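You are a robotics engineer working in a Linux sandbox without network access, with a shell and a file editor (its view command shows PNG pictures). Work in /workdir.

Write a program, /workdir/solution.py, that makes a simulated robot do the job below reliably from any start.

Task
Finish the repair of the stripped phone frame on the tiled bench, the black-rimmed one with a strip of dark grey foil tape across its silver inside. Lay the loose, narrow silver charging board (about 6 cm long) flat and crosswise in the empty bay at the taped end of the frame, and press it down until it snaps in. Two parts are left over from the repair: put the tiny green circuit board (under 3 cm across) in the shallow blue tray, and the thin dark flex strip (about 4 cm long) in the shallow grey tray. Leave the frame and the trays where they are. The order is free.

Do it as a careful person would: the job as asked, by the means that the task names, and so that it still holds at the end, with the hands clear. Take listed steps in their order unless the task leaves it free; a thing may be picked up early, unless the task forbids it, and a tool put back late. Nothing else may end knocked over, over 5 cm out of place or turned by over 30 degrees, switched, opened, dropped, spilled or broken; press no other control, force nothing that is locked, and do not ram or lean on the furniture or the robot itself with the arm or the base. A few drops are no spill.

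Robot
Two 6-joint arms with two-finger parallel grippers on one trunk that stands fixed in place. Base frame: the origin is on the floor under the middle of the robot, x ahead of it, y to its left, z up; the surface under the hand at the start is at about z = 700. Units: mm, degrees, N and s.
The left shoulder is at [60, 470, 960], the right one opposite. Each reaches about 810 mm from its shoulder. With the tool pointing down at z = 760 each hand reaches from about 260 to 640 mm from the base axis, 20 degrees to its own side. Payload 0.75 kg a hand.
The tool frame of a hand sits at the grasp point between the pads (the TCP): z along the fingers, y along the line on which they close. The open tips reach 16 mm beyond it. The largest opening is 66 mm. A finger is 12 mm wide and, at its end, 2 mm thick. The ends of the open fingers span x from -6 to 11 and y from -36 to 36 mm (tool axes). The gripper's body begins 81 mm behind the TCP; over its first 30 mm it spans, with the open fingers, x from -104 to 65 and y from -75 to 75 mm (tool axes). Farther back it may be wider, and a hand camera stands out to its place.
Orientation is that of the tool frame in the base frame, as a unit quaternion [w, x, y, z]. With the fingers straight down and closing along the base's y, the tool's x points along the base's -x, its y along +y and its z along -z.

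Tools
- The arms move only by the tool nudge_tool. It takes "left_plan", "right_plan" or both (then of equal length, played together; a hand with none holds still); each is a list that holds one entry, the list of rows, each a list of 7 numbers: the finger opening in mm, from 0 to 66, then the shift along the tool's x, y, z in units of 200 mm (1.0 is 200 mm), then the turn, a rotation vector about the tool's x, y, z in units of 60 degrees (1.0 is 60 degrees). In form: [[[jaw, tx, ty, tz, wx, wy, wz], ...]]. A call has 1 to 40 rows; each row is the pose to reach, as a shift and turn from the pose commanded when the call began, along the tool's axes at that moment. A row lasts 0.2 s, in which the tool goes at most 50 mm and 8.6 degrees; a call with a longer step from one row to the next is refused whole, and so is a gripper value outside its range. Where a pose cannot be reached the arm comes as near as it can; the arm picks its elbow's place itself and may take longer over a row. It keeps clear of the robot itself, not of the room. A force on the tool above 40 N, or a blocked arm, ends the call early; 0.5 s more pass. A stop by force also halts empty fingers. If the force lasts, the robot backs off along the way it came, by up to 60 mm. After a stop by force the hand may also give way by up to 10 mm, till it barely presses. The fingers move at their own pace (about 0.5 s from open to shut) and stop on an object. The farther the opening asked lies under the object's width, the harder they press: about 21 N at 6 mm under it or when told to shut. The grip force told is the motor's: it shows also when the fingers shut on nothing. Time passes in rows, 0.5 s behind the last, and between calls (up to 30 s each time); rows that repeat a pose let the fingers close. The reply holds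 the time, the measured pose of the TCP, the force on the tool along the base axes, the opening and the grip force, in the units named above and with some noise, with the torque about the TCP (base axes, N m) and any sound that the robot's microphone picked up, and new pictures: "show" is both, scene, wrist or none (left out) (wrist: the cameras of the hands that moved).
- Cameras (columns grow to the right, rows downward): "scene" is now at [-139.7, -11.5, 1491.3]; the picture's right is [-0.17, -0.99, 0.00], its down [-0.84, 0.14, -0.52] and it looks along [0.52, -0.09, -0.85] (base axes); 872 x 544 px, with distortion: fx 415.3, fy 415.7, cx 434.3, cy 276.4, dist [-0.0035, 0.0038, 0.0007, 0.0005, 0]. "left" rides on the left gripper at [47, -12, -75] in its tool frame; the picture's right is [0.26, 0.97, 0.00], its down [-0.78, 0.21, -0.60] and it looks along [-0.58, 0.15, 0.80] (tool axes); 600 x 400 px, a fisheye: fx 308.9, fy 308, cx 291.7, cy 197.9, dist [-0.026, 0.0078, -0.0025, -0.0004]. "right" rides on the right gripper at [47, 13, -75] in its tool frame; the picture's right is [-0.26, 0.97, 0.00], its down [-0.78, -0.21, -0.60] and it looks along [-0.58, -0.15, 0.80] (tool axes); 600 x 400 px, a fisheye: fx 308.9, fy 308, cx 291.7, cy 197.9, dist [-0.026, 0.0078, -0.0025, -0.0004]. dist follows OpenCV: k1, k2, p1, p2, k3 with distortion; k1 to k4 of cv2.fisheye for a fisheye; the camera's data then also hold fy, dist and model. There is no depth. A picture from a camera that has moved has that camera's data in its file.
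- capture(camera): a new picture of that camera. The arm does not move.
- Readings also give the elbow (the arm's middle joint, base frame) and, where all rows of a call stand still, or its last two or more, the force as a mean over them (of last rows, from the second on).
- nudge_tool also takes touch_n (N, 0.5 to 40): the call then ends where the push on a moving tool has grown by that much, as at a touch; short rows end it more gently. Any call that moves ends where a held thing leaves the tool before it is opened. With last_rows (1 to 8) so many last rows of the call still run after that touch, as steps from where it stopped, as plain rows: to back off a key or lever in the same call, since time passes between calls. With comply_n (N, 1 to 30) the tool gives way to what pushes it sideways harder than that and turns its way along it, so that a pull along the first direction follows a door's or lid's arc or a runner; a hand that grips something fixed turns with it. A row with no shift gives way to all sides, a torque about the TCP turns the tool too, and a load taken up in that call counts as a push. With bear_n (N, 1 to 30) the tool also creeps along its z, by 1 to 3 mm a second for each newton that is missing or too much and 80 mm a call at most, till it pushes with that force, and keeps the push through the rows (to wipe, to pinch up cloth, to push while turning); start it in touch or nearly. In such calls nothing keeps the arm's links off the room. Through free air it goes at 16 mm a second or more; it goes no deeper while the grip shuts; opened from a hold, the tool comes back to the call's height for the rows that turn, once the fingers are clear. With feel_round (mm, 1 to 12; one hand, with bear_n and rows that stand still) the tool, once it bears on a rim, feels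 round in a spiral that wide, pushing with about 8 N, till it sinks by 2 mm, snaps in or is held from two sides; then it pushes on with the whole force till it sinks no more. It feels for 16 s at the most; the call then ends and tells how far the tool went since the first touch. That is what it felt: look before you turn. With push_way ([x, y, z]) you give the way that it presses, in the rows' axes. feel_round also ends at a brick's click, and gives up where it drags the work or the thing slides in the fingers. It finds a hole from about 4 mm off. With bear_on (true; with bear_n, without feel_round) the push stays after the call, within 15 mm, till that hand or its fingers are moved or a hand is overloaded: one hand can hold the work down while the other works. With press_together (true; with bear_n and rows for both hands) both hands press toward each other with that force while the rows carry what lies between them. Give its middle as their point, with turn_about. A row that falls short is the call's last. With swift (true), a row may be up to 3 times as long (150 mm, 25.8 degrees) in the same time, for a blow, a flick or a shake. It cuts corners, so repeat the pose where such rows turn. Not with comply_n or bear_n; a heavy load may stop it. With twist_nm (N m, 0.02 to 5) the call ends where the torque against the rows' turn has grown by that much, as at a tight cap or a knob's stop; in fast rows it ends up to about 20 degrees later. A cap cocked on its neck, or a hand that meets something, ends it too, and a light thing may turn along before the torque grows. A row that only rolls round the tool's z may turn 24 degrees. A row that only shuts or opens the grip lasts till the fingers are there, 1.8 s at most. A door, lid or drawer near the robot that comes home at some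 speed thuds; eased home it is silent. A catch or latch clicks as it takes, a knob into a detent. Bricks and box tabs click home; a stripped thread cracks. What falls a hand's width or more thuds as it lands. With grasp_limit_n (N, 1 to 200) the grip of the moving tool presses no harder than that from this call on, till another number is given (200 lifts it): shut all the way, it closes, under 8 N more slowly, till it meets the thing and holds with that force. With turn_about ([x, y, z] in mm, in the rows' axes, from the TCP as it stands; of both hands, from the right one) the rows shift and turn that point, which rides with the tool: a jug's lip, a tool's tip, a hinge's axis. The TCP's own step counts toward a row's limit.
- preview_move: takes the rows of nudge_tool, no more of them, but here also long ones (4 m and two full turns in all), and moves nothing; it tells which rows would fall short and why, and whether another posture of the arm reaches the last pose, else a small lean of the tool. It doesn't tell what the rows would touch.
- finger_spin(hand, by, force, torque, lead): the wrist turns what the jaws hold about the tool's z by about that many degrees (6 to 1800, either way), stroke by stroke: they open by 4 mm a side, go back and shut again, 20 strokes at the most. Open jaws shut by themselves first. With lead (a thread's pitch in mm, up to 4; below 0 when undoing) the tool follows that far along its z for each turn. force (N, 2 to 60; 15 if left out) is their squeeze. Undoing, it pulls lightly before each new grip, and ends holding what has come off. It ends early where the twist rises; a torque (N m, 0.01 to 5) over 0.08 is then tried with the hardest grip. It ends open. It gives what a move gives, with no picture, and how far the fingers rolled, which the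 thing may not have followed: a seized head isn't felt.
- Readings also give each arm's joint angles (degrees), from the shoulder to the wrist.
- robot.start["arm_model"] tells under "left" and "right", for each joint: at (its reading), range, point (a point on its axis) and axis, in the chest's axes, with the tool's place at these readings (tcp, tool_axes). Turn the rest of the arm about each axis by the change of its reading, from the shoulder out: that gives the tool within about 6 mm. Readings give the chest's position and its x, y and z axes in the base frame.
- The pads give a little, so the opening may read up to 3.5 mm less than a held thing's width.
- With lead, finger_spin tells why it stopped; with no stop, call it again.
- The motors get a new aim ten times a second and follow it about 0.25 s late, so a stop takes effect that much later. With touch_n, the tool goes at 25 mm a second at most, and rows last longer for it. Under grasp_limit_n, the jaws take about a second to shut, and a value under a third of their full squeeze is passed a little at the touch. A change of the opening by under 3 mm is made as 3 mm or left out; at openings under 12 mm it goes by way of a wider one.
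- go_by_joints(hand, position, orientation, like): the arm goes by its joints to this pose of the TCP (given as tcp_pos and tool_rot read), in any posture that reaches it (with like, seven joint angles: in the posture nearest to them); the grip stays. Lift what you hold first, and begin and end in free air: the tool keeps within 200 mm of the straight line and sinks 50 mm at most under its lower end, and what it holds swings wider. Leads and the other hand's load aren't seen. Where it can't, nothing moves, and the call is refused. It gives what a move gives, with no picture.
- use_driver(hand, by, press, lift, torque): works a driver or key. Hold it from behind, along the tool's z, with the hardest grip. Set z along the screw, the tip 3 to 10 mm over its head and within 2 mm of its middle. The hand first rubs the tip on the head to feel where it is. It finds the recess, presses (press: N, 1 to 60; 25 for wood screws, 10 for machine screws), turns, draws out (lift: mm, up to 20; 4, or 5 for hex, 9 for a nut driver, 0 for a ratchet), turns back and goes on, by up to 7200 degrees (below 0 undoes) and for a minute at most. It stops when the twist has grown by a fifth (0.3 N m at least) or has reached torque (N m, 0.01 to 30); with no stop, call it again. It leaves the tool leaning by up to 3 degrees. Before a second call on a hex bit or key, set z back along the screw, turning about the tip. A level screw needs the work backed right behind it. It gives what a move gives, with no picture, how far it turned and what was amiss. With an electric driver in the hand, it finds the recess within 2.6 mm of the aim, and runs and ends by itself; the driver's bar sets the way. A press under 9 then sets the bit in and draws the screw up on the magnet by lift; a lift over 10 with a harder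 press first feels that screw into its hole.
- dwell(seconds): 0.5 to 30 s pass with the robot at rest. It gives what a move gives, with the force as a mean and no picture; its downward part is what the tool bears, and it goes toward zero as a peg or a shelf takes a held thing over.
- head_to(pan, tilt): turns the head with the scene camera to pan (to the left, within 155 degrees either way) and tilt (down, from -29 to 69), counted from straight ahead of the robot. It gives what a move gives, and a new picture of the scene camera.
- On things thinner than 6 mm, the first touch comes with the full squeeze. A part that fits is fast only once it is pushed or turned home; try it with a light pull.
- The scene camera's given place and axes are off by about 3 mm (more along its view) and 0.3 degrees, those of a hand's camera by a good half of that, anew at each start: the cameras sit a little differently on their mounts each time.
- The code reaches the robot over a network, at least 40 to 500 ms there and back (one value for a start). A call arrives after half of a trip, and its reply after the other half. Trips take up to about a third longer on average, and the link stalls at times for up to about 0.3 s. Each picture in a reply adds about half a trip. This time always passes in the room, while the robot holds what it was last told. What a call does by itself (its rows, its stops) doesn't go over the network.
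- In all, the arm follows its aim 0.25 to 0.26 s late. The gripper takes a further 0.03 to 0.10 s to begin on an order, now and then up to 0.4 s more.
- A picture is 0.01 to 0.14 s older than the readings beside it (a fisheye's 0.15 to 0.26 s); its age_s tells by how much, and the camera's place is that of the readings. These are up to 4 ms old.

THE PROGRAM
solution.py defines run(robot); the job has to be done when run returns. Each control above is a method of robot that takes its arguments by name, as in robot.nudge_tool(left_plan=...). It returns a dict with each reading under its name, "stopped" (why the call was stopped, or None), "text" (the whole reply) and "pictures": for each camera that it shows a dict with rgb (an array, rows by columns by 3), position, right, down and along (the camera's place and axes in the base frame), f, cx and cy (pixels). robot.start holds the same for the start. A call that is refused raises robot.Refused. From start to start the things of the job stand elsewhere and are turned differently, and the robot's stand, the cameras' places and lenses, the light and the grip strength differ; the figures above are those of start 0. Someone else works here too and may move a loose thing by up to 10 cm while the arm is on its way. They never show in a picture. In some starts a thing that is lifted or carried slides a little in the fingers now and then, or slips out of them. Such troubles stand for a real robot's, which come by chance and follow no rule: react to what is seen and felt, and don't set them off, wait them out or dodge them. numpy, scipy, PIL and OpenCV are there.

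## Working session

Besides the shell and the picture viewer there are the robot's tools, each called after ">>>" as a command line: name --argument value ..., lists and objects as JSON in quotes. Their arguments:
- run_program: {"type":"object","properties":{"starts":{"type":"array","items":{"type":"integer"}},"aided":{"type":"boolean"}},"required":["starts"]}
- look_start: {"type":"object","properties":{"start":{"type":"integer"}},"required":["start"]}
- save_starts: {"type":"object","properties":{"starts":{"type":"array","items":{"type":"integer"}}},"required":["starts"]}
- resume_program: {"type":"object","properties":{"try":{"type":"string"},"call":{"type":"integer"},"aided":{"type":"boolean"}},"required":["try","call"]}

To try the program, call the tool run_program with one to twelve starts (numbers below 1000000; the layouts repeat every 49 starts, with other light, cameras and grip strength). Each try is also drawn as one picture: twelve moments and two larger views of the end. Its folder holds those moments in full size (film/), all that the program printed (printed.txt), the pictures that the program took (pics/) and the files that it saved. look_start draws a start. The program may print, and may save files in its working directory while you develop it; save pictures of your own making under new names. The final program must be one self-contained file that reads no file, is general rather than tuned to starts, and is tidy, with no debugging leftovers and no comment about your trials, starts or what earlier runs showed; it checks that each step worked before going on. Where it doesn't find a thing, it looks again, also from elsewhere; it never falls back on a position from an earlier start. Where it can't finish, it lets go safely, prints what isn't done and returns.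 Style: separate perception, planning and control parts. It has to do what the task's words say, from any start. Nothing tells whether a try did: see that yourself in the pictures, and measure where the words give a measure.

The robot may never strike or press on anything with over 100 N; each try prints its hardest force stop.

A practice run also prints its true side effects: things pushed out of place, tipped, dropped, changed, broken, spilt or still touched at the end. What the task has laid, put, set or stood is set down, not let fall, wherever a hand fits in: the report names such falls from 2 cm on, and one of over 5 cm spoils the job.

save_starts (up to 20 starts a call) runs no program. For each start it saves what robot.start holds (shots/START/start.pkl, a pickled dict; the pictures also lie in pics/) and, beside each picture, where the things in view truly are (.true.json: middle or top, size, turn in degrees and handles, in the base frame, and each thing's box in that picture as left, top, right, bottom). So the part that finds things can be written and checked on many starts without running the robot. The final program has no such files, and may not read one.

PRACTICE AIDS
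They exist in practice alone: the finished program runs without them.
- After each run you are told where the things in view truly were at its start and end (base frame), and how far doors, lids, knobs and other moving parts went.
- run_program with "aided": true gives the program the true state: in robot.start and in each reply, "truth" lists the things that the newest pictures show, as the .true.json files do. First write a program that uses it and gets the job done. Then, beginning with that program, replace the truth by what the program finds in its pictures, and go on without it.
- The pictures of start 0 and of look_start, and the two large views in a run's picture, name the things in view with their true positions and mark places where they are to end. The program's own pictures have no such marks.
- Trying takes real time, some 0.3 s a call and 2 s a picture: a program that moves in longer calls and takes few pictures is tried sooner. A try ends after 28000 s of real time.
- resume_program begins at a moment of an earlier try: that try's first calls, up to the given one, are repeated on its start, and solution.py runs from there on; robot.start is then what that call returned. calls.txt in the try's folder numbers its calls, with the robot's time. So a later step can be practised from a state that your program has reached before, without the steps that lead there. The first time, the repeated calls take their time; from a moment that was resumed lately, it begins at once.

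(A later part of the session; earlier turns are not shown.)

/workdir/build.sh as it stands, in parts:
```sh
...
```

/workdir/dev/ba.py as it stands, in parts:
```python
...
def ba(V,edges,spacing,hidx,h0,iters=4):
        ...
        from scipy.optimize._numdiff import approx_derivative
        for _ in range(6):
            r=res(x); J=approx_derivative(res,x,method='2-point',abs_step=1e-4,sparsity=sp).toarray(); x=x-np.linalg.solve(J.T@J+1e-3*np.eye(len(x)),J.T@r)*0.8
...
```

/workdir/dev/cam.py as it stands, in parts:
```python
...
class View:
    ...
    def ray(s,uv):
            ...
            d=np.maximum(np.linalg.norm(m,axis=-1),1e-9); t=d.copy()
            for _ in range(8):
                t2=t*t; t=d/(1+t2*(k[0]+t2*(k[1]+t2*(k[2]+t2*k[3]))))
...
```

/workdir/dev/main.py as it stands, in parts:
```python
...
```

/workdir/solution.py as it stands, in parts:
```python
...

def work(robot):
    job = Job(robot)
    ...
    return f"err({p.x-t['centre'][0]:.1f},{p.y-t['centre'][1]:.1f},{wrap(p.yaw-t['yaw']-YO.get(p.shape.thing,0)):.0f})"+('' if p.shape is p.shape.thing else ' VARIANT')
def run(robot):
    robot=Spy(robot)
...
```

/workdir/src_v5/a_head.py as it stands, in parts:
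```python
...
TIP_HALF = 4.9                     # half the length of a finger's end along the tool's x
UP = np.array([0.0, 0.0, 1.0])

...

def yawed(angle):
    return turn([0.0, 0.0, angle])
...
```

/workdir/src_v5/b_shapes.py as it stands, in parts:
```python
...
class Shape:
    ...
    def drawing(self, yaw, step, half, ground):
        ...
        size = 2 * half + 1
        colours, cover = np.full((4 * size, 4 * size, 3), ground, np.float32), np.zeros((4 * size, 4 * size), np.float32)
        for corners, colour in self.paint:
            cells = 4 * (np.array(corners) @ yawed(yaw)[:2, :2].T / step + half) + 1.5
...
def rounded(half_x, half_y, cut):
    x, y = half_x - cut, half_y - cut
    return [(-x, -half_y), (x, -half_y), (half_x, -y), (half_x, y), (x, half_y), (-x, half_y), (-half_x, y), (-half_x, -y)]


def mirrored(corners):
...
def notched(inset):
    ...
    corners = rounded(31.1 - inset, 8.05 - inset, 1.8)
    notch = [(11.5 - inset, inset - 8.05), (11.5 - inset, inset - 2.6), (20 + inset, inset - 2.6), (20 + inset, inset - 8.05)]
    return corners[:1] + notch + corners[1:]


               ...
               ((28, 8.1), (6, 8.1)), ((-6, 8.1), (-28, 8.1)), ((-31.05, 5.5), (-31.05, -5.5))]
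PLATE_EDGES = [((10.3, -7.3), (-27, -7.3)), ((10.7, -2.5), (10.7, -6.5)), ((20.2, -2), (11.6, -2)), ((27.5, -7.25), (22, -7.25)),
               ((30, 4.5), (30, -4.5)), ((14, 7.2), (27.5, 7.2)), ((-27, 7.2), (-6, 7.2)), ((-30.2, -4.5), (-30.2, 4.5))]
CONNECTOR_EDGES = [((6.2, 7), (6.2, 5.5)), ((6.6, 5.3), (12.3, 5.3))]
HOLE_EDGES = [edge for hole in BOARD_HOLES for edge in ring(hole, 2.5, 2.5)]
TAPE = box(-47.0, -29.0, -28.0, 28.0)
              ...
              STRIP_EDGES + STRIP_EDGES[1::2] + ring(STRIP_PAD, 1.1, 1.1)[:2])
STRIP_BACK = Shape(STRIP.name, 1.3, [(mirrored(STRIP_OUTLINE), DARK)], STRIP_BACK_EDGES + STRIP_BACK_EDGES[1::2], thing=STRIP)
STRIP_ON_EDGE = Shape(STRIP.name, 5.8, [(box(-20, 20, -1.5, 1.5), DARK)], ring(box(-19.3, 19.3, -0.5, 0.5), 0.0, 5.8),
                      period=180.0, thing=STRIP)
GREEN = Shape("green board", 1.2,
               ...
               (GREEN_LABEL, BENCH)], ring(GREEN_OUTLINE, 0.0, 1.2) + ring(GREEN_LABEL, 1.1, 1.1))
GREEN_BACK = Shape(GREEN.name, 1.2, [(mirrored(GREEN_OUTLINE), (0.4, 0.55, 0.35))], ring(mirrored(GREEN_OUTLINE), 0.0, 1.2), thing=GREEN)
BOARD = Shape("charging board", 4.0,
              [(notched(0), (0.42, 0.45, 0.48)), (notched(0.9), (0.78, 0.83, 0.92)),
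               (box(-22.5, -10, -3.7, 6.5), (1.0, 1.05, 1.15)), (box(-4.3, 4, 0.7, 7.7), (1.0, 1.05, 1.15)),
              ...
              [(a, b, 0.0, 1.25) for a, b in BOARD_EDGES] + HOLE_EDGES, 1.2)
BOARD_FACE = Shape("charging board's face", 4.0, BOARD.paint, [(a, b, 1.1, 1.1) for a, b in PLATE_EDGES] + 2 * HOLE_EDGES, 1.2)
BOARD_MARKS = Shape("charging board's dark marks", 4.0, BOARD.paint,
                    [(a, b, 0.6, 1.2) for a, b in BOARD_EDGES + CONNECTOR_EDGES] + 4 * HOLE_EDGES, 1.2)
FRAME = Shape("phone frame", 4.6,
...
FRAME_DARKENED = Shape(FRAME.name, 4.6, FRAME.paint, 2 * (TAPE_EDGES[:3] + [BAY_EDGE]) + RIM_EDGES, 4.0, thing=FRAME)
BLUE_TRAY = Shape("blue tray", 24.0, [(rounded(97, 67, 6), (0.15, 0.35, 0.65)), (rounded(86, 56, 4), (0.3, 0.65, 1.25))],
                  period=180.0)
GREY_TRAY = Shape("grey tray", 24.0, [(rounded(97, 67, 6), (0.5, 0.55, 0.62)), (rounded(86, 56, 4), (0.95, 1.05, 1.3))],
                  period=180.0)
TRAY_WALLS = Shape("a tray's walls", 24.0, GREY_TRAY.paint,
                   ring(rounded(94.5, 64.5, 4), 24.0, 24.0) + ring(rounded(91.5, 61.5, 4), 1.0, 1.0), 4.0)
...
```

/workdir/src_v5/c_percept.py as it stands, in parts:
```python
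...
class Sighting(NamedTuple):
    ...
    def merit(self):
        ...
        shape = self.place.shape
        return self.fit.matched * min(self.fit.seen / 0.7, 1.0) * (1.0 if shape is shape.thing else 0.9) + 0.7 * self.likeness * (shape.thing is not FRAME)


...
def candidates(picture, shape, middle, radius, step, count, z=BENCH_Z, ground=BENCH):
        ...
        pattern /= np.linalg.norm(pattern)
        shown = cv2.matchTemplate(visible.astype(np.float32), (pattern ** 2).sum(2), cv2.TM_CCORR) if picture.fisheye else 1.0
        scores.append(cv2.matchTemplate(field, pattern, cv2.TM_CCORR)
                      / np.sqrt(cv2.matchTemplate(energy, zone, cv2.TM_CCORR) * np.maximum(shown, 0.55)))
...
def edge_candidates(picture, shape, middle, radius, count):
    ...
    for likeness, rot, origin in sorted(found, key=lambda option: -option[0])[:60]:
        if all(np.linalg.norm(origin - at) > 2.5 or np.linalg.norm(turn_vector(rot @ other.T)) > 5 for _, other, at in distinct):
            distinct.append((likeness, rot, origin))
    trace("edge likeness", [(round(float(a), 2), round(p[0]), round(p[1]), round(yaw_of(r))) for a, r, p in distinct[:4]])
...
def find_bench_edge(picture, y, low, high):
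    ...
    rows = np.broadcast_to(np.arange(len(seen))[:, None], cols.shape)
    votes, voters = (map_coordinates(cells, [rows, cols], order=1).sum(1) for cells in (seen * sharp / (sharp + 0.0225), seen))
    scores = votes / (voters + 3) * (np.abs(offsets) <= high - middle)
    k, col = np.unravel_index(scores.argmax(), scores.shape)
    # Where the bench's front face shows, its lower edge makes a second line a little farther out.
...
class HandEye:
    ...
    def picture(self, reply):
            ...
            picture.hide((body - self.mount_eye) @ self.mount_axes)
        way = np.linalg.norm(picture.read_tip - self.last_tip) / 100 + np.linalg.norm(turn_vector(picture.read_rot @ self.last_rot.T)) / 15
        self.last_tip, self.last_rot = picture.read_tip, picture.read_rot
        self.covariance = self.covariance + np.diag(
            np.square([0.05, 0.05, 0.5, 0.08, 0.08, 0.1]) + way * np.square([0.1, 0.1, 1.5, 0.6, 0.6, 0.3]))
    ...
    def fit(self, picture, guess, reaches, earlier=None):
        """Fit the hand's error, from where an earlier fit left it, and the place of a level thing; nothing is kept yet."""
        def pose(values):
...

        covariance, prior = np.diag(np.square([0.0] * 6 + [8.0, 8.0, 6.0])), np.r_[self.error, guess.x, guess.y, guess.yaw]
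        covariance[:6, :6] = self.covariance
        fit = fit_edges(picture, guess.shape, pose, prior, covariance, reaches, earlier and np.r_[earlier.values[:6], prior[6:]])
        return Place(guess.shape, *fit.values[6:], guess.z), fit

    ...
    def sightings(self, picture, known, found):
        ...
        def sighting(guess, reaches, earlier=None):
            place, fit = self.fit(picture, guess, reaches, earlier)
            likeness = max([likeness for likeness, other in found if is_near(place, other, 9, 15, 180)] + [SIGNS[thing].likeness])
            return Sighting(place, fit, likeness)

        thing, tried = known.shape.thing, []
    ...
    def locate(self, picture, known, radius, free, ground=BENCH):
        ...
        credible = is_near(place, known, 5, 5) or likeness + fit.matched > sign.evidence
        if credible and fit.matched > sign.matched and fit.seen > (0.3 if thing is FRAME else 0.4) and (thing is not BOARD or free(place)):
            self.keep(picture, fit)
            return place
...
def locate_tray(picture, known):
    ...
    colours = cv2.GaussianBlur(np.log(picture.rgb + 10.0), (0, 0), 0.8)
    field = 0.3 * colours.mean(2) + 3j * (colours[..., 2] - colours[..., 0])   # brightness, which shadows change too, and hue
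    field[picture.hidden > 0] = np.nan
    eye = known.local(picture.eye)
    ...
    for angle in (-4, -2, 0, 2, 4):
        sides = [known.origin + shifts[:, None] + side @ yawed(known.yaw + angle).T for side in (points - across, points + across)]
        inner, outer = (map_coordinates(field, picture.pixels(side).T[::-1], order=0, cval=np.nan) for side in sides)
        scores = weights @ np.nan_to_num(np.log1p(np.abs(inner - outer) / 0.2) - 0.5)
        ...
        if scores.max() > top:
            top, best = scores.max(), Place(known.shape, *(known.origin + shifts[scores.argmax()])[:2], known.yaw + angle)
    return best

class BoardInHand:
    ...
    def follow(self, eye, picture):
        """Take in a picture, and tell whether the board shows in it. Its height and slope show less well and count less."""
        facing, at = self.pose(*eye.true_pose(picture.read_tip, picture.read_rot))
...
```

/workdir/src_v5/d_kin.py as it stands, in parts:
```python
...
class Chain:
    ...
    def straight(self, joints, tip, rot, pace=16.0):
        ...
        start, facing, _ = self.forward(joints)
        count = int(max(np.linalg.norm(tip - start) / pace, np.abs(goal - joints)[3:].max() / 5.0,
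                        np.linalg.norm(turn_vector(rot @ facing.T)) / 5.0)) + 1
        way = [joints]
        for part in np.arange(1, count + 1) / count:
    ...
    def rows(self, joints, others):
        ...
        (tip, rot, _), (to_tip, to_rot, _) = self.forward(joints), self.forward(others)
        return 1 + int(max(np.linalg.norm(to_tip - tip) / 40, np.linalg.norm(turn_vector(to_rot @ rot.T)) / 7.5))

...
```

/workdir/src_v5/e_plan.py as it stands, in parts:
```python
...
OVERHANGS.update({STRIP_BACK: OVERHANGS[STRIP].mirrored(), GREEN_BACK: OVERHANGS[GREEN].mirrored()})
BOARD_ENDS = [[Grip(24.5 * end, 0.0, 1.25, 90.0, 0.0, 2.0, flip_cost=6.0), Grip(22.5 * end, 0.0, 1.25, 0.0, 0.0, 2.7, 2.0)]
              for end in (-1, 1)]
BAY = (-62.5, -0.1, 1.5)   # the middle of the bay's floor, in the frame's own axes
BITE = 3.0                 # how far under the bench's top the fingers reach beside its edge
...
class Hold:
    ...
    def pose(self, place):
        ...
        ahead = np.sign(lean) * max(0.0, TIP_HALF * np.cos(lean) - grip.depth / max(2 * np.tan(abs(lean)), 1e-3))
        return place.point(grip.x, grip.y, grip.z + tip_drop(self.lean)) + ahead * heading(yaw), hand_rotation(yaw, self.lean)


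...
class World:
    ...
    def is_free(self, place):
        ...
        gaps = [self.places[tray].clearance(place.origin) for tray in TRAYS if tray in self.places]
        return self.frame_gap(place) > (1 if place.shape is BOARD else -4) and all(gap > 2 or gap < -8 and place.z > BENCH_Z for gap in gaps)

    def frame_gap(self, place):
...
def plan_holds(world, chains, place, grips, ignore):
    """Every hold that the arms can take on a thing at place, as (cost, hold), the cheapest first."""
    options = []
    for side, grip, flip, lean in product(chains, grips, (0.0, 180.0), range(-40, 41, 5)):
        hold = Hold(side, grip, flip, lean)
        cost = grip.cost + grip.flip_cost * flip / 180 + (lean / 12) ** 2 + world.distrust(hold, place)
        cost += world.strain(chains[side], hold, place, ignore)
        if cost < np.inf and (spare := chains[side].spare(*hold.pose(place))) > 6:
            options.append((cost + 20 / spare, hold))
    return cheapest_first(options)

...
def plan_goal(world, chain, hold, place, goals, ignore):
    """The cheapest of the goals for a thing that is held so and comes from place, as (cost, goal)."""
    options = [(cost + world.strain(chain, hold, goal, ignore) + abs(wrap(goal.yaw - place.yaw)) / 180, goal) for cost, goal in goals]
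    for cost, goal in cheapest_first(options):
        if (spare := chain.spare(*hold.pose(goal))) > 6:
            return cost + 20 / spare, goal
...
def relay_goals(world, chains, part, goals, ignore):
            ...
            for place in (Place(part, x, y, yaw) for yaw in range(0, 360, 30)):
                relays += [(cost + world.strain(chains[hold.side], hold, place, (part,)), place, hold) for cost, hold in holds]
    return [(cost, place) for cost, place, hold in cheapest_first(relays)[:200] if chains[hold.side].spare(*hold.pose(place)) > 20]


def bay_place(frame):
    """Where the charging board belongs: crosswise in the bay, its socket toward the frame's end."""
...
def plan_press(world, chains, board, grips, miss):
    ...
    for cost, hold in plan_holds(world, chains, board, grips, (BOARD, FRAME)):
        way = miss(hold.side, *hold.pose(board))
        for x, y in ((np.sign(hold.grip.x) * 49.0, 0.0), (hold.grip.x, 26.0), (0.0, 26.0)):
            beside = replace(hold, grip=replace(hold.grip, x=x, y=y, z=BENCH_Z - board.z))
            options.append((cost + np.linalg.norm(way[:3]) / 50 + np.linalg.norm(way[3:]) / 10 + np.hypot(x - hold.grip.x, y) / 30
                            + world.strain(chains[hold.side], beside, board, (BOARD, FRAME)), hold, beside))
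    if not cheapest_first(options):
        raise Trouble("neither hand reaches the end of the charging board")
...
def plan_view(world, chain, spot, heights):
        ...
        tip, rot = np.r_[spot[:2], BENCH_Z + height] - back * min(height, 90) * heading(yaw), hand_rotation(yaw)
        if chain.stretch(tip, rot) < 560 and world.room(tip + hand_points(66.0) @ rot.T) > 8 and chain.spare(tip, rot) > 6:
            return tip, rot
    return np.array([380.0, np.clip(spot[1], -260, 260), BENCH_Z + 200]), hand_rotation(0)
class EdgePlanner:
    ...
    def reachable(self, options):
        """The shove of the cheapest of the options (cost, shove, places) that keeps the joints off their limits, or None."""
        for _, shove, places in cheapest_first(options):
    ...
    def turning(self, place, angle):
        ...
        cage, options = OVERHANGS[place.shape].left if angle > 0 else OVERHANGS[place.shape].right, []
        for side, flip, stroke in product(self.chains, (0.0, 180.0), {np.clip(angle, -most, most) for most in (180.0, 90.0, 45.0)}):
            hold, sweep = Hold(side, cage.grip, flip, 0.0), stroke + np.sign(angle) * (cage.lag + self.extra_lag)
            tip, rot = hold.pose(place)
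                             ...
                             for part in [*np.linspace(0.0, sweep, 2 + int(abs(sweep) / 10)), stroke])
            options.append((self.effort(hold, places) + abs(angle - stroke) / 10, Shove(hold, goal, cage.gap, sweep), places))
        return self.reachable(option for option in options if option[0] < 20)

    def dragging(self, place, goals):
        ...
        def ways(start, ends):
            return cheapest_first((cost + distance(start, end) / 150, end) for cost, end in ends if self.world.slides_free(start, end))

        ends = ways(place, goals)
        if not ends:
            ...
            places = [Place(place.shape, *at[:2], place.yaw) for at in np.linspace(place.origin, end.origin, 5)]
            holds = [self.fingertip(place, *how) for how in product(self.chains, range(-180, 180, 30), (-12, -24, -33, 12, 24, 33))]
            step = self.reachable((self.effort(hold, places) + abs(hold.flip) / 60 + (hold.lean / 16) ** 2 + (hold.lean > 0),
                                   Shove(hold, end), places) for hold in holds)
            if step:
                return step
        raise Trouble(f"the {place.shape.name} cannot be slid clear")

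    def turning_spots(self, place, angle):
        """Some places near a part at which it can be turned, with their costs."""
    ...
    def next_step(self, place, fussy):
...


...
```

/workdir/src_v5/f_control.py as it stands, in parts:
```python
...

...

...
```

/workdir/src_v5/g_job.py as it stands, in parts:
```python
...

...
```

```bash
cd /workdir/dev && cat sub.py && python3 - <<'EOF'
from sub import *
# shapes
sub(B,"        colours, cover = np.full((4 * size, 4 * size, 3), ground, np.float32), np.zeros((4 * size, 4 * size), np.float32)\n",
"        colours = np.full((4 * size, 4 * size, 3), ground, np.float32)\n        cover = np.zeros((4 * size, 4 * size), np.float32)\n")
sub(B,"    return [(-x, -half_y), (x, -half_y), (half_x, -y), (half_x, y), (x, half_y), (-x, half_y), (-half_x, y), (-half_x, -y)]\n",
"    return [(-x, -half_y), (x, -half_y), (half_x, -y), (half_x, y),\n            (x, half_y), (-x, half_y), (-half_x, y), (-half_x, -y)]\n")
sub(B,"    notch = [(11.5 - inset, inset - 8.05), (11.5 - inset, inset - 2.6), (20 + inset, inset - 2.6), (20 + inset, inset - 8.05)]\n",
"    notch = [(11.5 - inset, inset - 8.05), (11.5 - inset, inset - 2.6),\n             (20 + inset, inset - 2.6), (20 + inset, inset - 8.05)]\n")
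sub(B,"""PLATE_EDGES = [((10.3, -7.3), (-27, -7.3)), ((10.7, -2.5), (10.7, -6.5)), ((20.2, -2), (11.6, -2)), ((27.5, -7.25), (22, -7.25)),
               ((30, 4.5), (30, -4.5)), ((14, 7.2), (27.5, 7.2)), ((-27, 7.2), (-6, 7.2)), ((-30.2, -4.5), (-30.2, 4.5))]
""","""PLATE_EDGES = [((10.3, -7.3), (-27, -7.3)), ((10.7, -2.5), (10.7, -6.5)), ((20.2, -2), (11.6, -2)),
               ((27.5, -7.25), (22, -7.25)), ((30, 4.5), (30, -4.5)), ((14, 7.2), (27.5, 7.2)),
               ((-27, 7.2), (-6, 7.2)), ((-30.2, -4.5), (-30.2, 4.5))]
""")
sub(B,"STRIP_BACK = Shape(STRIP.name, 1.3, [(mirrored(STRIP_OUTLINE), DARK)], STRIP_BACK_EDGES + STRIP_BACK_EDGES[1::2], thing=STRIP)\n",
"STRIP_BACK = Shape(STRIP.name, 1.3, [(mirrored(STRIP_OUTLINE), DARK)],\n                   STRIP_BACK_EDGES + STRIP_BACK_EDGES[1::2], thing=STRIP)\n")
sub(B,"GREEN_BACK = Shape(GREEN.name, 1.2, [(mirrored(GREEN_OUTLINE), (0.4, 0.55, 0.35))], ring(mirrored(GREEN_OUTLINE), 0.0, 1.2), thing=GREEN)\n",
"GREEN_BACK = Shape(GREEN.name, 1.2, [(mirrored(GREEN_OUTLINE), (0.4, 0.55, 0.35))],\n                   ring(mirrored(GREEN_OUTLINE), 0.0, 1.2), thing=GREEN)\n")
sub(B,"""BOARD_FACE = Shape("charging board's face", 4.0, BOARD.paint, [(a, b, 1.1, 1.1) for a, b in PLATE_EDGES] + 2 * HOLE_EDGES, 1.2)\n""",
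"""BOARD_FACE = Shape("charging board's face", 4.0, BOARD.paint,\n                   [(a, b, 1.1, 1.1) for a, b in PLATE_EDGES] + 2 * HOLE_EDGES, 1.2)\n""")
sub(B,"""BLUE_TRAY = Shape("blue tray", 24.0, [(rounded(97, 67, 6), (0.15, 0.35, 0.65)), (rounded(86, 56, 4), (0.3, 0.65, 1.25))],
                  period=180.0)
GREY_TRAY = Shape("grey tray", 24.0, [(rounded(97, 67, 6), (0.5, 0.55, 0.62)), (rounded(86, 56, 4), (0.95, 1.05, 1.3))],
                  period=180.0)
""","""BLUE_TRAY = Shape("blue tray", 24.0,
                  [(rounded(97, 67, 6), (0.15, 0.35, 0.65)), (rounded(86, 56, 4), (0.3, 0.65, 1.25))], period=180.0)
GREY_TRAY = Shape("grey tray", 24.0,
                  [(rounded(97, 67, 6), (0.5, 0.55, 0.62)), (rounded(86, 56, 4), (0.95, 1.05, 1.3))], period=180.0)
""")
# perception
sub(C,"        return self.fit.matched * min(self.fit.seen / 0.7, 1.0) * (1.0 if shape is shape.thing else 0.9) + 0.7 * self.likeness * (shape.thing is not FRAME)\n",
"        edges = self.fit.matched * min(self.fit.seen / 0.7, 1.0) * (1.0 if shape is shape.thing else 0.9)\n        return edges if shape.thing is FRAME else edges + 0.7 * self.likeness\n")
sub(C,"        shown = cv2.matchTemplate(visible.astype(np.float32), (pattern ** 2).sum(2), cv2.TM_CCORR) if picture.fisheye else 1.0\n",
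"        shown = 1.0\n        if picture.fisheye:\n            shown = cv2.matchTemplate(visible.astype(np.float32), (pattern ** 2).sum(2), cv2.TM_CCORR)\n")
sub(C,"        if all(np.linalg.norm(origin - at) > 2.5 or np.linalg.norm(turn_vector(rot @ other.T)) > 5 for _, other, at in distinct):\n",
"        if all(np.linalg.norm(origin - at) > 2.5 or angle_between(rot, other) > 5 for _, other, at in distinct):\n")
sub(A,"def yawed(angle):","def angle_between(rot, other):\n    return np.linalg.norm(turn_vector(rot @ other.T))\n\n\ndef yawed(angle):")
sub(C,"    votes, voters = (map_coordinates(cells, [rows, cols], order=1).sum(1) for cells in (seen * sharp / (sharp + 0.0225), seen))\n",
"    votes, voters = (map_coordinates(cells, [rows, cols], order=1).sum(1)\n                     for cells in (seen * sharp / (sharp + 0.0225), seen))\n")
sub(C,"        way = np.linalg.norm(picture.read_tip - self.last_tip) / 100 + np.linalg.norm(turn_vector(picture.read_rot @ self.last_rot.T)) / 15\n",
"        way = np.linalg.norm(picture.read_tip - self.last_tip) / 100\n        way += angle_between(picture.read_rot, self.last_rot) / 15\n")
sub(C,'''        """Fit the hand's error, from where an earlier fit left it, and the place of a level thing; nothing is kept yet."""''',
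'''        """Fit the hand's error, from where an earlier fit left it, and a level thing's place; nothing is kept yet."""''')
sub(C,"        covariance, prior = np.diag(np.square([0.0] * 6 + [8.0, 8.0, 6.0])), np.r_[self.error, guess.x, guess.y, guess.yaw]\n",
"        prior = np.r_[self.error, guess.x, guess.y, guess.yaw]\n        covariance = np.diag(np.square([0.0] * 6 + [8.0, 8.0, 6.0]))\n")
sub(C,"        fit = fit_edges(picture, guess.shape, pose, prior, covariance, reaches, earlier and np.r_[earlier.values[:6], prior[6:]])\n",
"        start = np.r_[earlier.values[:6], prior[6:]] if earlier else prior\n        fit = fit_edges(picture, guess.shape, pose, prior, covariance, reaches, start)\n")
sub(C,"""            likeness = max([likeness for likeness, other in found if is_near(place, other, 9, 15, 180)] + [SIGNS[thing].likeness])
            return Sighting(place, fit, likeness)
""","""            likenesses = [likeness for likeness, other in found if is_near(place, other, 9, 15, 180)]
            return Sighting(place, fit, max(likenesses + [SIGNS[thing].likeness]))
""")
sub(C,"        if credible and fit.matched > sign.matched and fit.seen > (0.3 if thing is FRAME else 0.4) and (thing is not BOARD or free(place)):\n",
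"        shown = fit.matched > sign.matched and fit.seen > (0.3 if thing is FRAME else 0.4)\n        if credible and shown and (thing is not BOARD or free(place)):\n")
sub(C,"    field = 0.3 * colours.mean(2) + 3j * (colours[..., 2] - colours[..., 0])   # brightness, which shadows change too, and hue\n",
"    field = 0.3 * colours.mean(2) + 3j * (colours[..., 2] - colours[..., 0])   # hue, which no shadow changes, counts most\n".replace("# hue, which no shadow changes, counts most","# hue counts most, for shadows"))
sub(C,"        sides = [known.origin + shifts[:, None] + side @ yawed(known.yaw + angle).T for side in (points - across, points + across)]\n",
"        rot = yawed(known.yaw + angle)\n        sides = [known.origin + shifts[:, None] + side @ rot.T for side in (points - across, points + across)]\n")
sub(C,"            top, best = scores.max(), Place(known.shape, *(known.origin + shifts[scores.argmax()])[:2], known.yaw + angle)\n",
"            top = scores.max()\n            best = Place(known.shape, *(known.origin + shifts[scores.argmax()])[:2], known.yaw + angle)\n")
sub(C,'''        """Take in a picture, and tell whether the board shows in it. Its height and slope show less well and count less."""''',
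'''        """Take in a picture, and tell whether the board shows in it. Its height and slope show less and count less."""''')
# kinematics
sub(D,"""        count = int(max(np.linalg.norm(tip - start) / pace, np.abs(goal - joints)[3:].max() / 5.0,
                        np.linalg.norm(turn_vector(rot @ facing.T)) / 5.0)) + 1
""","""        count = int(max(np.linalg.norm(tip - start) / pace, np.abs(goal - joints)[3:].max() / 5.0,
                        angle_between(rot, facing) / 5.0)) + 1
""")
sub(D,"np.linalg.norm(turn_vector(to_rot @ rot.T)) / 7.5","angle_between(to_rot, rot) / 7.5")
# planning
sub(E,"""BOARD_ENDS = [[Grip(24.5 * end, 0.0, 1.25, 90.0, 0.0, 2.0, flip_cost=6.0), Grip(22.5 * end, 0.0, 1.25, 0.0, 0.0, 2.7, 2.0)]
              for end in (-1, 1)]
""","""BOARD_ENDS = [[Grip(24.5 * end, 0.0, 1.25, 90.0, 0.0, 2.0, flip_cost=6.0),
               Grip(22.5 * end, 0.0, 1.25, 0.0, 0.0, 2.7, 2.0)] for end in (-1, 1)]
""")
sub(E,"        return place.point(grip.x, grip.y, grip.z + tip_drop(self.lean)) + ahead * heading(yaw), hand_rotation(yaw, self.lean)\n",
"        tip = place.point(grip.x, grip.y, grip.z + tip_drop(self.lean)) + ahead * heading(yaw)\n        return tip, hand_rotation(yaw, self.lean)\n")
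sub(E,"        return self.frame_gap(place) > (1 if place.shape is BOARD else -4) and all(gap > 2 or gap < -8 and place.z > BENCH_Z for gap in gaps)\n",
"        off_walls = all(gap > 2 or gap < -8 and place.z > BENCH_Z for gap in gaps)\n        return off_walls and self.frame_gap(place) > (1 if place.shape is BOARD else -4)\n")
sub(E,"    options = [(cost + world.strain(chain, hold, goal, ignore) + abs(wrap(goal.yaw - place.yaw)) / 180, goal) for cost, goal in goals]\n",
"    options = [(cost + world.strain(chain, hold, goal, ignore) + abs(wrap(goal.yaw - place.yaw)) / 180, goal)\n               for cost, goal in goals]\n")
sub(E,"""                relays += [(cost + world.strain(chains[hold.side], hold, place, (part,)), place, hold) for cost, hold in holds]
    return [(cost, place) for cost, place, hold in cheapest_first(relays)[:200] if chains[hold.side].spare(*hold.pose(place)) > 20]
""","""                relays += [(cost + world.strain(chains[hold.side], hold, place, (part,)), place, hold)
                           for cost, hold in holds]
    return [(cost, place) for cost, place, hold in cheapest_first(relays)[:200]
            if chains[hold.side].spare(*hold.pose(place)) > 20]
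""")
sub(E,"""        way = miss(hold.side, *hold.pose(board))
""","""        way = miss(hold.side, *hold.pose(board))
        cost += np.linalg.norm(way[:3]) / 50 + np.linalg.norm(way[3:]) / 10
""")
sub(E,"""            options.append((cost + np.linalg.norm(way[:3]) / 50 + np.linalg.norm(way[3:]) / 10 + np.hypot(x - hold.grip.x, y) / 30
                            + world.strain(chains[hold.side], beside, board, (BOARD, FRAME)), hold, beside))
""","""            strain = world.strain(chains[hold.side], beside, board, (BOARD, FRAME))
            options.append((cost + np.hypot(x - hold.grip.x, y) / 30 + strain, hold, beside))
""")
sub(E,"        if chain.stretch(tip, rot) < 560 and world.room(tip + hand_points(66.0) @ rot.T) > 8 and chain.spare(tip, rot) > 6:\n",
"        room = world.room(tip + hand_points(WIDE) @ rot.T)\n        if room > 8 and chain.stretch(tip, rot) < 560 and chain.spare(tip, rot) > 6:\n")
sub(G,"WIDE = 66.0\n","")
sub(A,"UP = np.array","WIDE = 66.0                        # the fingers' largest opening\nUP = np.array")
sub(F,"self.jaw, self.snaps = 66.0, 0","self.jaw, self.snaps = WIDE, 0")
sub(E,'''        """The shove of the cheapest of the options (cost, shove, places) that keeps the joints off their limits, or None."""''',
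'''        """Of the options (cost, shove, places), the cheapest shove that keeps the joints off their limits, or None."""''')
sub(E,"        for side, flip, stroke in product(self.chains, (0.0, 180.0), {np.clip(angle, -most, most) for most in (180.0, 90.0, 45.0)}):\n",
"        strokes = {np.clip(angle, -most, most) for most in (180.0, 90.0, 45.0)}\n        for side, flip, stroke in product(self.chains, (0.0, 180.0), strokes):\n")
sub(E,"            options.append((self.effort(hold, places) + abs(angle - stroke) / 10, Shove(hold, goal, cage.gap, sweep), places))\n",
"            cost = self.effort(hold, places) + abs(angle - stroke) / 10\n            options.append((cost, Shove(hold, goal, cage.gap, sweep), places))\n")
sub(E,"            return cheapest_first((cost + distance(start, end) / 150, end) for cost, end in ends if self.world.slides_free(start, end))\n",
"            return cheapest_first((cost + distance(start, end) / 150, end)\n                                  for cost, end in ends if self.world.slides_free(start, end))\n")
sub(E,"""            holds = [self.fingertip(place, *how) for how in product(self.chains, range(-180, 180, 30), (-12, -24, -33, 12, 24, 33))]
            step = self.reachable((self.effort(hold, places) + abs(hold.flip) / 60 + (hold.lean / 16) ** 2 + (hold.lean > 0),
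                                   Shove(hold, end), places) for hold in holds)
            if step:
                return step
""","""            options = []
            for side, yaw, lean in product(self.chains, range(-180, 180, 30), (-12, -24, -33, 12, 24, 33)):
                hold = self.fingertip(place, side, yaw, lean)
                cost = self.effort(hold, places) + abs(yaw) / 60 + (lean / 16) ** 2 + (lean > 0)
                options.append((cost, Shove(hold, end), places))
            if step := self.reachable(options):
                return step
""")
sub(E,"        spots = [replace(place, x=x, y=y) for x, y in product(max(305.0, self.world.edge + 55) + np.array([0, 30, 60]), range(-320, 321, 30))]\n",
"        xs = max(305.0, self.world.edge + 55) + np.array([0, 30, 60])\n        spots = [replace(place, x=x, y=y) for x, y in product(xs, range(-320, 321, 30))]\n")
sub(E,"        if not (self.is_near(place) and any(abs(station.y - place.y) < 1 for cost, station in stations if cost < stations[0][0] + 3)):\n",
"        in_line = any(abs(station.y - place.y) < 1 for cost, station in stations if cost < stations[0][0] + 3)\n        if not (in_line and self.is_near(place)):\n")
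sub(E,"        return Shove(self.fingertip(place, self.side, 0.0, self.lean), replace(place, x=place.x - excess + 8.0 * (excess > 15)))\n",
"        goal = replace(place, x=place.x - excess + 8.0 * (excess > 15))   # from afar, look again before the last bit\n        return Shove(self.fingertip(place, self.side, 0.0, self.lean), goal)\n")
# control
sub(F,"        return np.hypot(*miss[:2]) < within and miss[2] < height and (miss[3:] < within + np.array([0.8, 0.8, 0.2])).all()\n",
"        in_line = (miss[3:] < within + np.array([0.8, 0.8, 0.2])).all()\n        return np.hypot(*miss[:2]) < within and miss[2] < height and in_line\n")
sub(F,'''        """Move over the surface under the fingertips while bearing on it, and creep on till friction lets them arrive."""''',
'''        """Move over a surface while bearing on it, and creep on till friction lets the fingertips arrive."""''')
sub(F,"        self.play([aim + roll * part for part in np.linspace(0.0, angle, 2 + int(abs(angle) / 5))] + [aim + roll * angle])\n",
"        self.play([aim + roll * part for part in [*np.linspace(0.0, angle, 2 + int(abs(angle) / 5)), angle]])\n")
# job
sub(G,"""        near = [shape for shape in LARGE if hint.shape.thing not in LARGE and shape in places and places[shape].clearance(hint.origin) < 60]
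        for z, ground in [(BENCH_Z, BENCH)] + [(BENCH_Z + TRAY_FLOOR, tray.paint[-1][1]) for tray in near if tray in TRAYS]:
""","""        near = [shape for shape in LARGE
                if hint.shape.thing not in LARGE and shape in places and places[shape].clearance(hint.origin) < 60]
        floors = [(BENCH_Z + TRAY_FLOOR, tray.paint[-1][1]) for tray in near if tray in TRAYS]
        for z, ground in [(BENCH_Z, BENCH), *floors]:
""")
sub(G,"""                nearest = min([self.world.places[shape].x - 40 for shape in LARGE if shape in self.world.places] + [400.0])
                self.world.edge = arm.eye.bench_edge(picture, 170.0, nearest)
""","""                limits = [self.world.places[shape].x - 40 for shape in LARGE if shape in self.world.places]
                self.world.edge = arm.eye.bench_edge(picture, 170.0, min(limits + [400.0]))
""")
sub(G,'''        """Pinch a part where it lies, with a hold that suits one of the goals; by way of a stop on the bench if need be."""''',
'''        """Pinch a part with a hold that suits one of the goals; by way of a stop on the bench if need be."""''')
sub(G,'''        """See the edge and a part near it in one picture. Where it is expected, the part may be too much in the shade."""''',
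'''        """See the edge and a part near it in one picture. A part that is expected there may be lost in the shade."""''')
sub(G,"        self.see(arm, part, 130, self.hover(arm, np.r_[max(place.x, 265.0), place.y, BENCH_Z + 45], hand_rotation(0.0, -12.0)))\n",
"        above = np.array([max(place.x, 265.0), place.y, BENCH_Z + 45])\n        self.see(arm, part, 130, self.hover(arm, above, hand_rotation(0.0, -12.0)))\n")
sub(G,"        goal = plan_goal(self.world, self.chains[hold.side], hold, source, tray_goals(part, self.world.places[tray]), (part,))[1]\n",
"        goals = tray_goals(part, self.world.places[tray])\n        goal = plan_goal(self.world, self.chains[hold.side], hold, source, goals, (part,))[1]\n")
sub(G,"                high = [end for end in high if not (self.snapped() and self.in_bay(FLAT)) and self.press_end(end, force) > SEATED]\n",
"                high = [end for end in high\n                        if not (self.snapped() and self.in_bay(FLAT)) and self.press_end(end, force) > SEATED]\n")
EOF
cd ..; grep -n '' src/*.py | awk -F: '{l=$0; sub(/^[^:]*:[^:]*:/,"",l); if (length(l)>120 && l !~ /^ *trace\(/) print substr($1,5,1)":"$2":"l}'; ./build.sh dev/main.py; grep -n "for attempt\|for count\|attempt" src/*.py
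```

```text
def sub(f,a,b,n=1):
    s=open(f).read(); assert s.count(a)>=1,(f,a)
    if n==1: assert s.count(a)==1,(f,a,s.count(a))
    open(f,'w').write(s.replace(a,b))
A,B,C,D,E,F,G=['/workdir/src/'+n+'.py' for n in ('a_head','b_shapes','c_percept','d_kin','e_plan','f_control','g_job')]
src/f_control.py:112:        for attempt in range(8):
src/f_control.py:120:        trace("settled", attempt, self.miss(tip, rot))
src/f_control.py:125:        for count in range(12):
src/g_job.py:309:        for count in range(SHOVES):
src/g_job.py:403:        for count in range(6):
src/g_job.py:466:        for count in range(3):
```

```bash
cd /workdir/dev && python3 - <<'EOF'
from sub import *
sub(F,"        for attempt in range(8):","        for _ in range(8):")
sub(F,'trace("settled", attempt, self.miss(tip, rot))','trace("settled", self.miss(tip, rot))')
sub(G,"        for count in range(6):","        for _ in range(6):")
EOF
cat > /workdir/dev/final.py <<'E'
import glob,re,ast,builtins,sys
parts=[]
for f in sorted(glob.glob('/workdir/src/[a-g]_*.py')):
    parts.append(''.join(l for l in open(f) if not re.match(r'\s*trace\(',l)).strip('\n'))
s='\n\n\n'.join(parts)+'\n'
s=re.sub(r'\n{4,}','\n\n\n',s).replace('def work(robot):','def run(robot):')
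open(sys.argv[1] if len(sys.argv)>1 else '/workdir/solution.py','w').write(s)
t=ast.parse(s)
loads={n.id for n in ast.walk(t) if isinstance(n,ast.Name) and isinstance(n.ctx,ast.Load)}|{n.attr for n in ast.walk(t) if isinstance(n,ast.Attribute) and isinstance(n.ctx,ast.Load)}
stores={n.id for n in ast.walk(t) if isinstance(n,ast.Name) and isinstance(n.ctx,ast.Store)}|{n.name for n in ast.walk(t) if isinstance(n,(ast.FunctionDef,ast.ClassDef))}|{(a.asname or a.name) for n in ast.walk(t) if isinstance(n,(ast.Import,ast.ImportFrom)) for a in n.names}|{n.attr for n in ast.walk(t) if isinstance(n,ast.Attribute) and isinstance(n.ctx,ast.Store)}
args={a.arg for n in ast.walk(t) if isinstance(n,ast.arguments) for a in n.args+n.kwonlyargs+[x for x in (n.vararg,n.kwarg) if x]}|{n.name for n in ast.walk(t) if isinstance(n,ast.ExceptHandler)}
print('unused',sorted(x for x in stores-loads if not x.startswith('_')))
print('undefined',sorted({n.id for n in ast.walk(t) if isinstance(n,ast.Name) and isinstance(n.ctx,ast.Load)}-stores-args-set(dir(builtins))))
for fn in ast.walk(t):
    if isinstance(fn,ast.FunctionDef):
        L={n.id for n in ast.walk(fn) if isinstance(n,ast.Name) and isinstance(n.ctx,ast.Load)}
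        S={n.id for n in ast.walk(fn) if isinstance(n,ast.Name) and isinstance(n.ctx,ast.Store)}|{a.arg for a in fn.args.args}
        if S-L-{'_','self'}: print(fn.name,S-L-{'_','self'})
print(len(s.split('\n')),'lines, longest',max(map(len,s.split('\n'))))
E
python3 final.py /tmp/final.py; grep -n -i "trace\|truth\|print(\|open(\|start [0-9]\|trial\|debug" /tmp/final.py; grep -n -B3 -A2 "^# -----" /tmp/final.py | head -60
```

```text
unused ['run']
undefined []
check_grip {'arm'}
2058 lines, longest 120
410:    def project(trial, points):
411:        rot, origin = pose(trial)
2048:        print("Not done: the hands are not clear of the bench.")
2056:            print(f"Not done: putting the {part.name} in the {home.name} ({reason}).")
21-UP = np.array([0.0, 0.0, 1.0])
22-
23-
24:# ------------------------------------------------------------------ geometry
25-
26-def turn(vector):
--
66-    return TIP_HALF * abs(np.sin(np.radians(lean)))
67-
68-
69:# ------------------------------------------------------------------ shapes
70-
71-class Shape:
--
264-    return distance(place, other) < reach and abs(wrap(place.yaw - other.yaw, period)) < angle
265-
266-
267:# ------------------------------------------------------------------ perception
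268-
269-NOISE = 0.03   # contrast that the bare bench shows
--
798-    return np.array(reply[side + "_tcp_pos"], float), Rotation.from_quat([x, y, z, w]).as_matrix()
799-
800-
801:# ------------------------------------------------------------------ planning
802-
803-class Trouble(Exception):
--
1353-    return min(chains, key=lambda side: np.linalg.norm(chains[side].shoulder - tray.origin))
1354-
1355-
1356:# ------------------------------------------------------------------ control
1357-
1358-BASE, SHOULDER, WRIST = 0, 1, (3, 4, 5)   # which of the moving joints
--
1546-        return self.eye.picture(self.reply)
1547-
1548-
1549:# ------------------------------------------------------------------ the job
1550-
1551-SIDES = {"left": 1, "right": -1}
```

```bash
cd /workdir/dev && python3 - <<'EOF'
from sub import *
sub(G,"""        arm = self.arms[self.carried[0].side]
        trace("grip", arm.gap, arm.squeeze, tinfo(arm, self.carried[1].shape))
""","""        trace("grip", (arm := self.arms[self.carried[0].side]).gap, arm.squeeze, tinfo(arm, self.carried[1].shape))
""")
EOF
python3 final.py /tmp/final.py; cd ..; ./build.sh dev/main.py
```

```text
unused ['run']
undefined []
2057 lines, longest 120
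```

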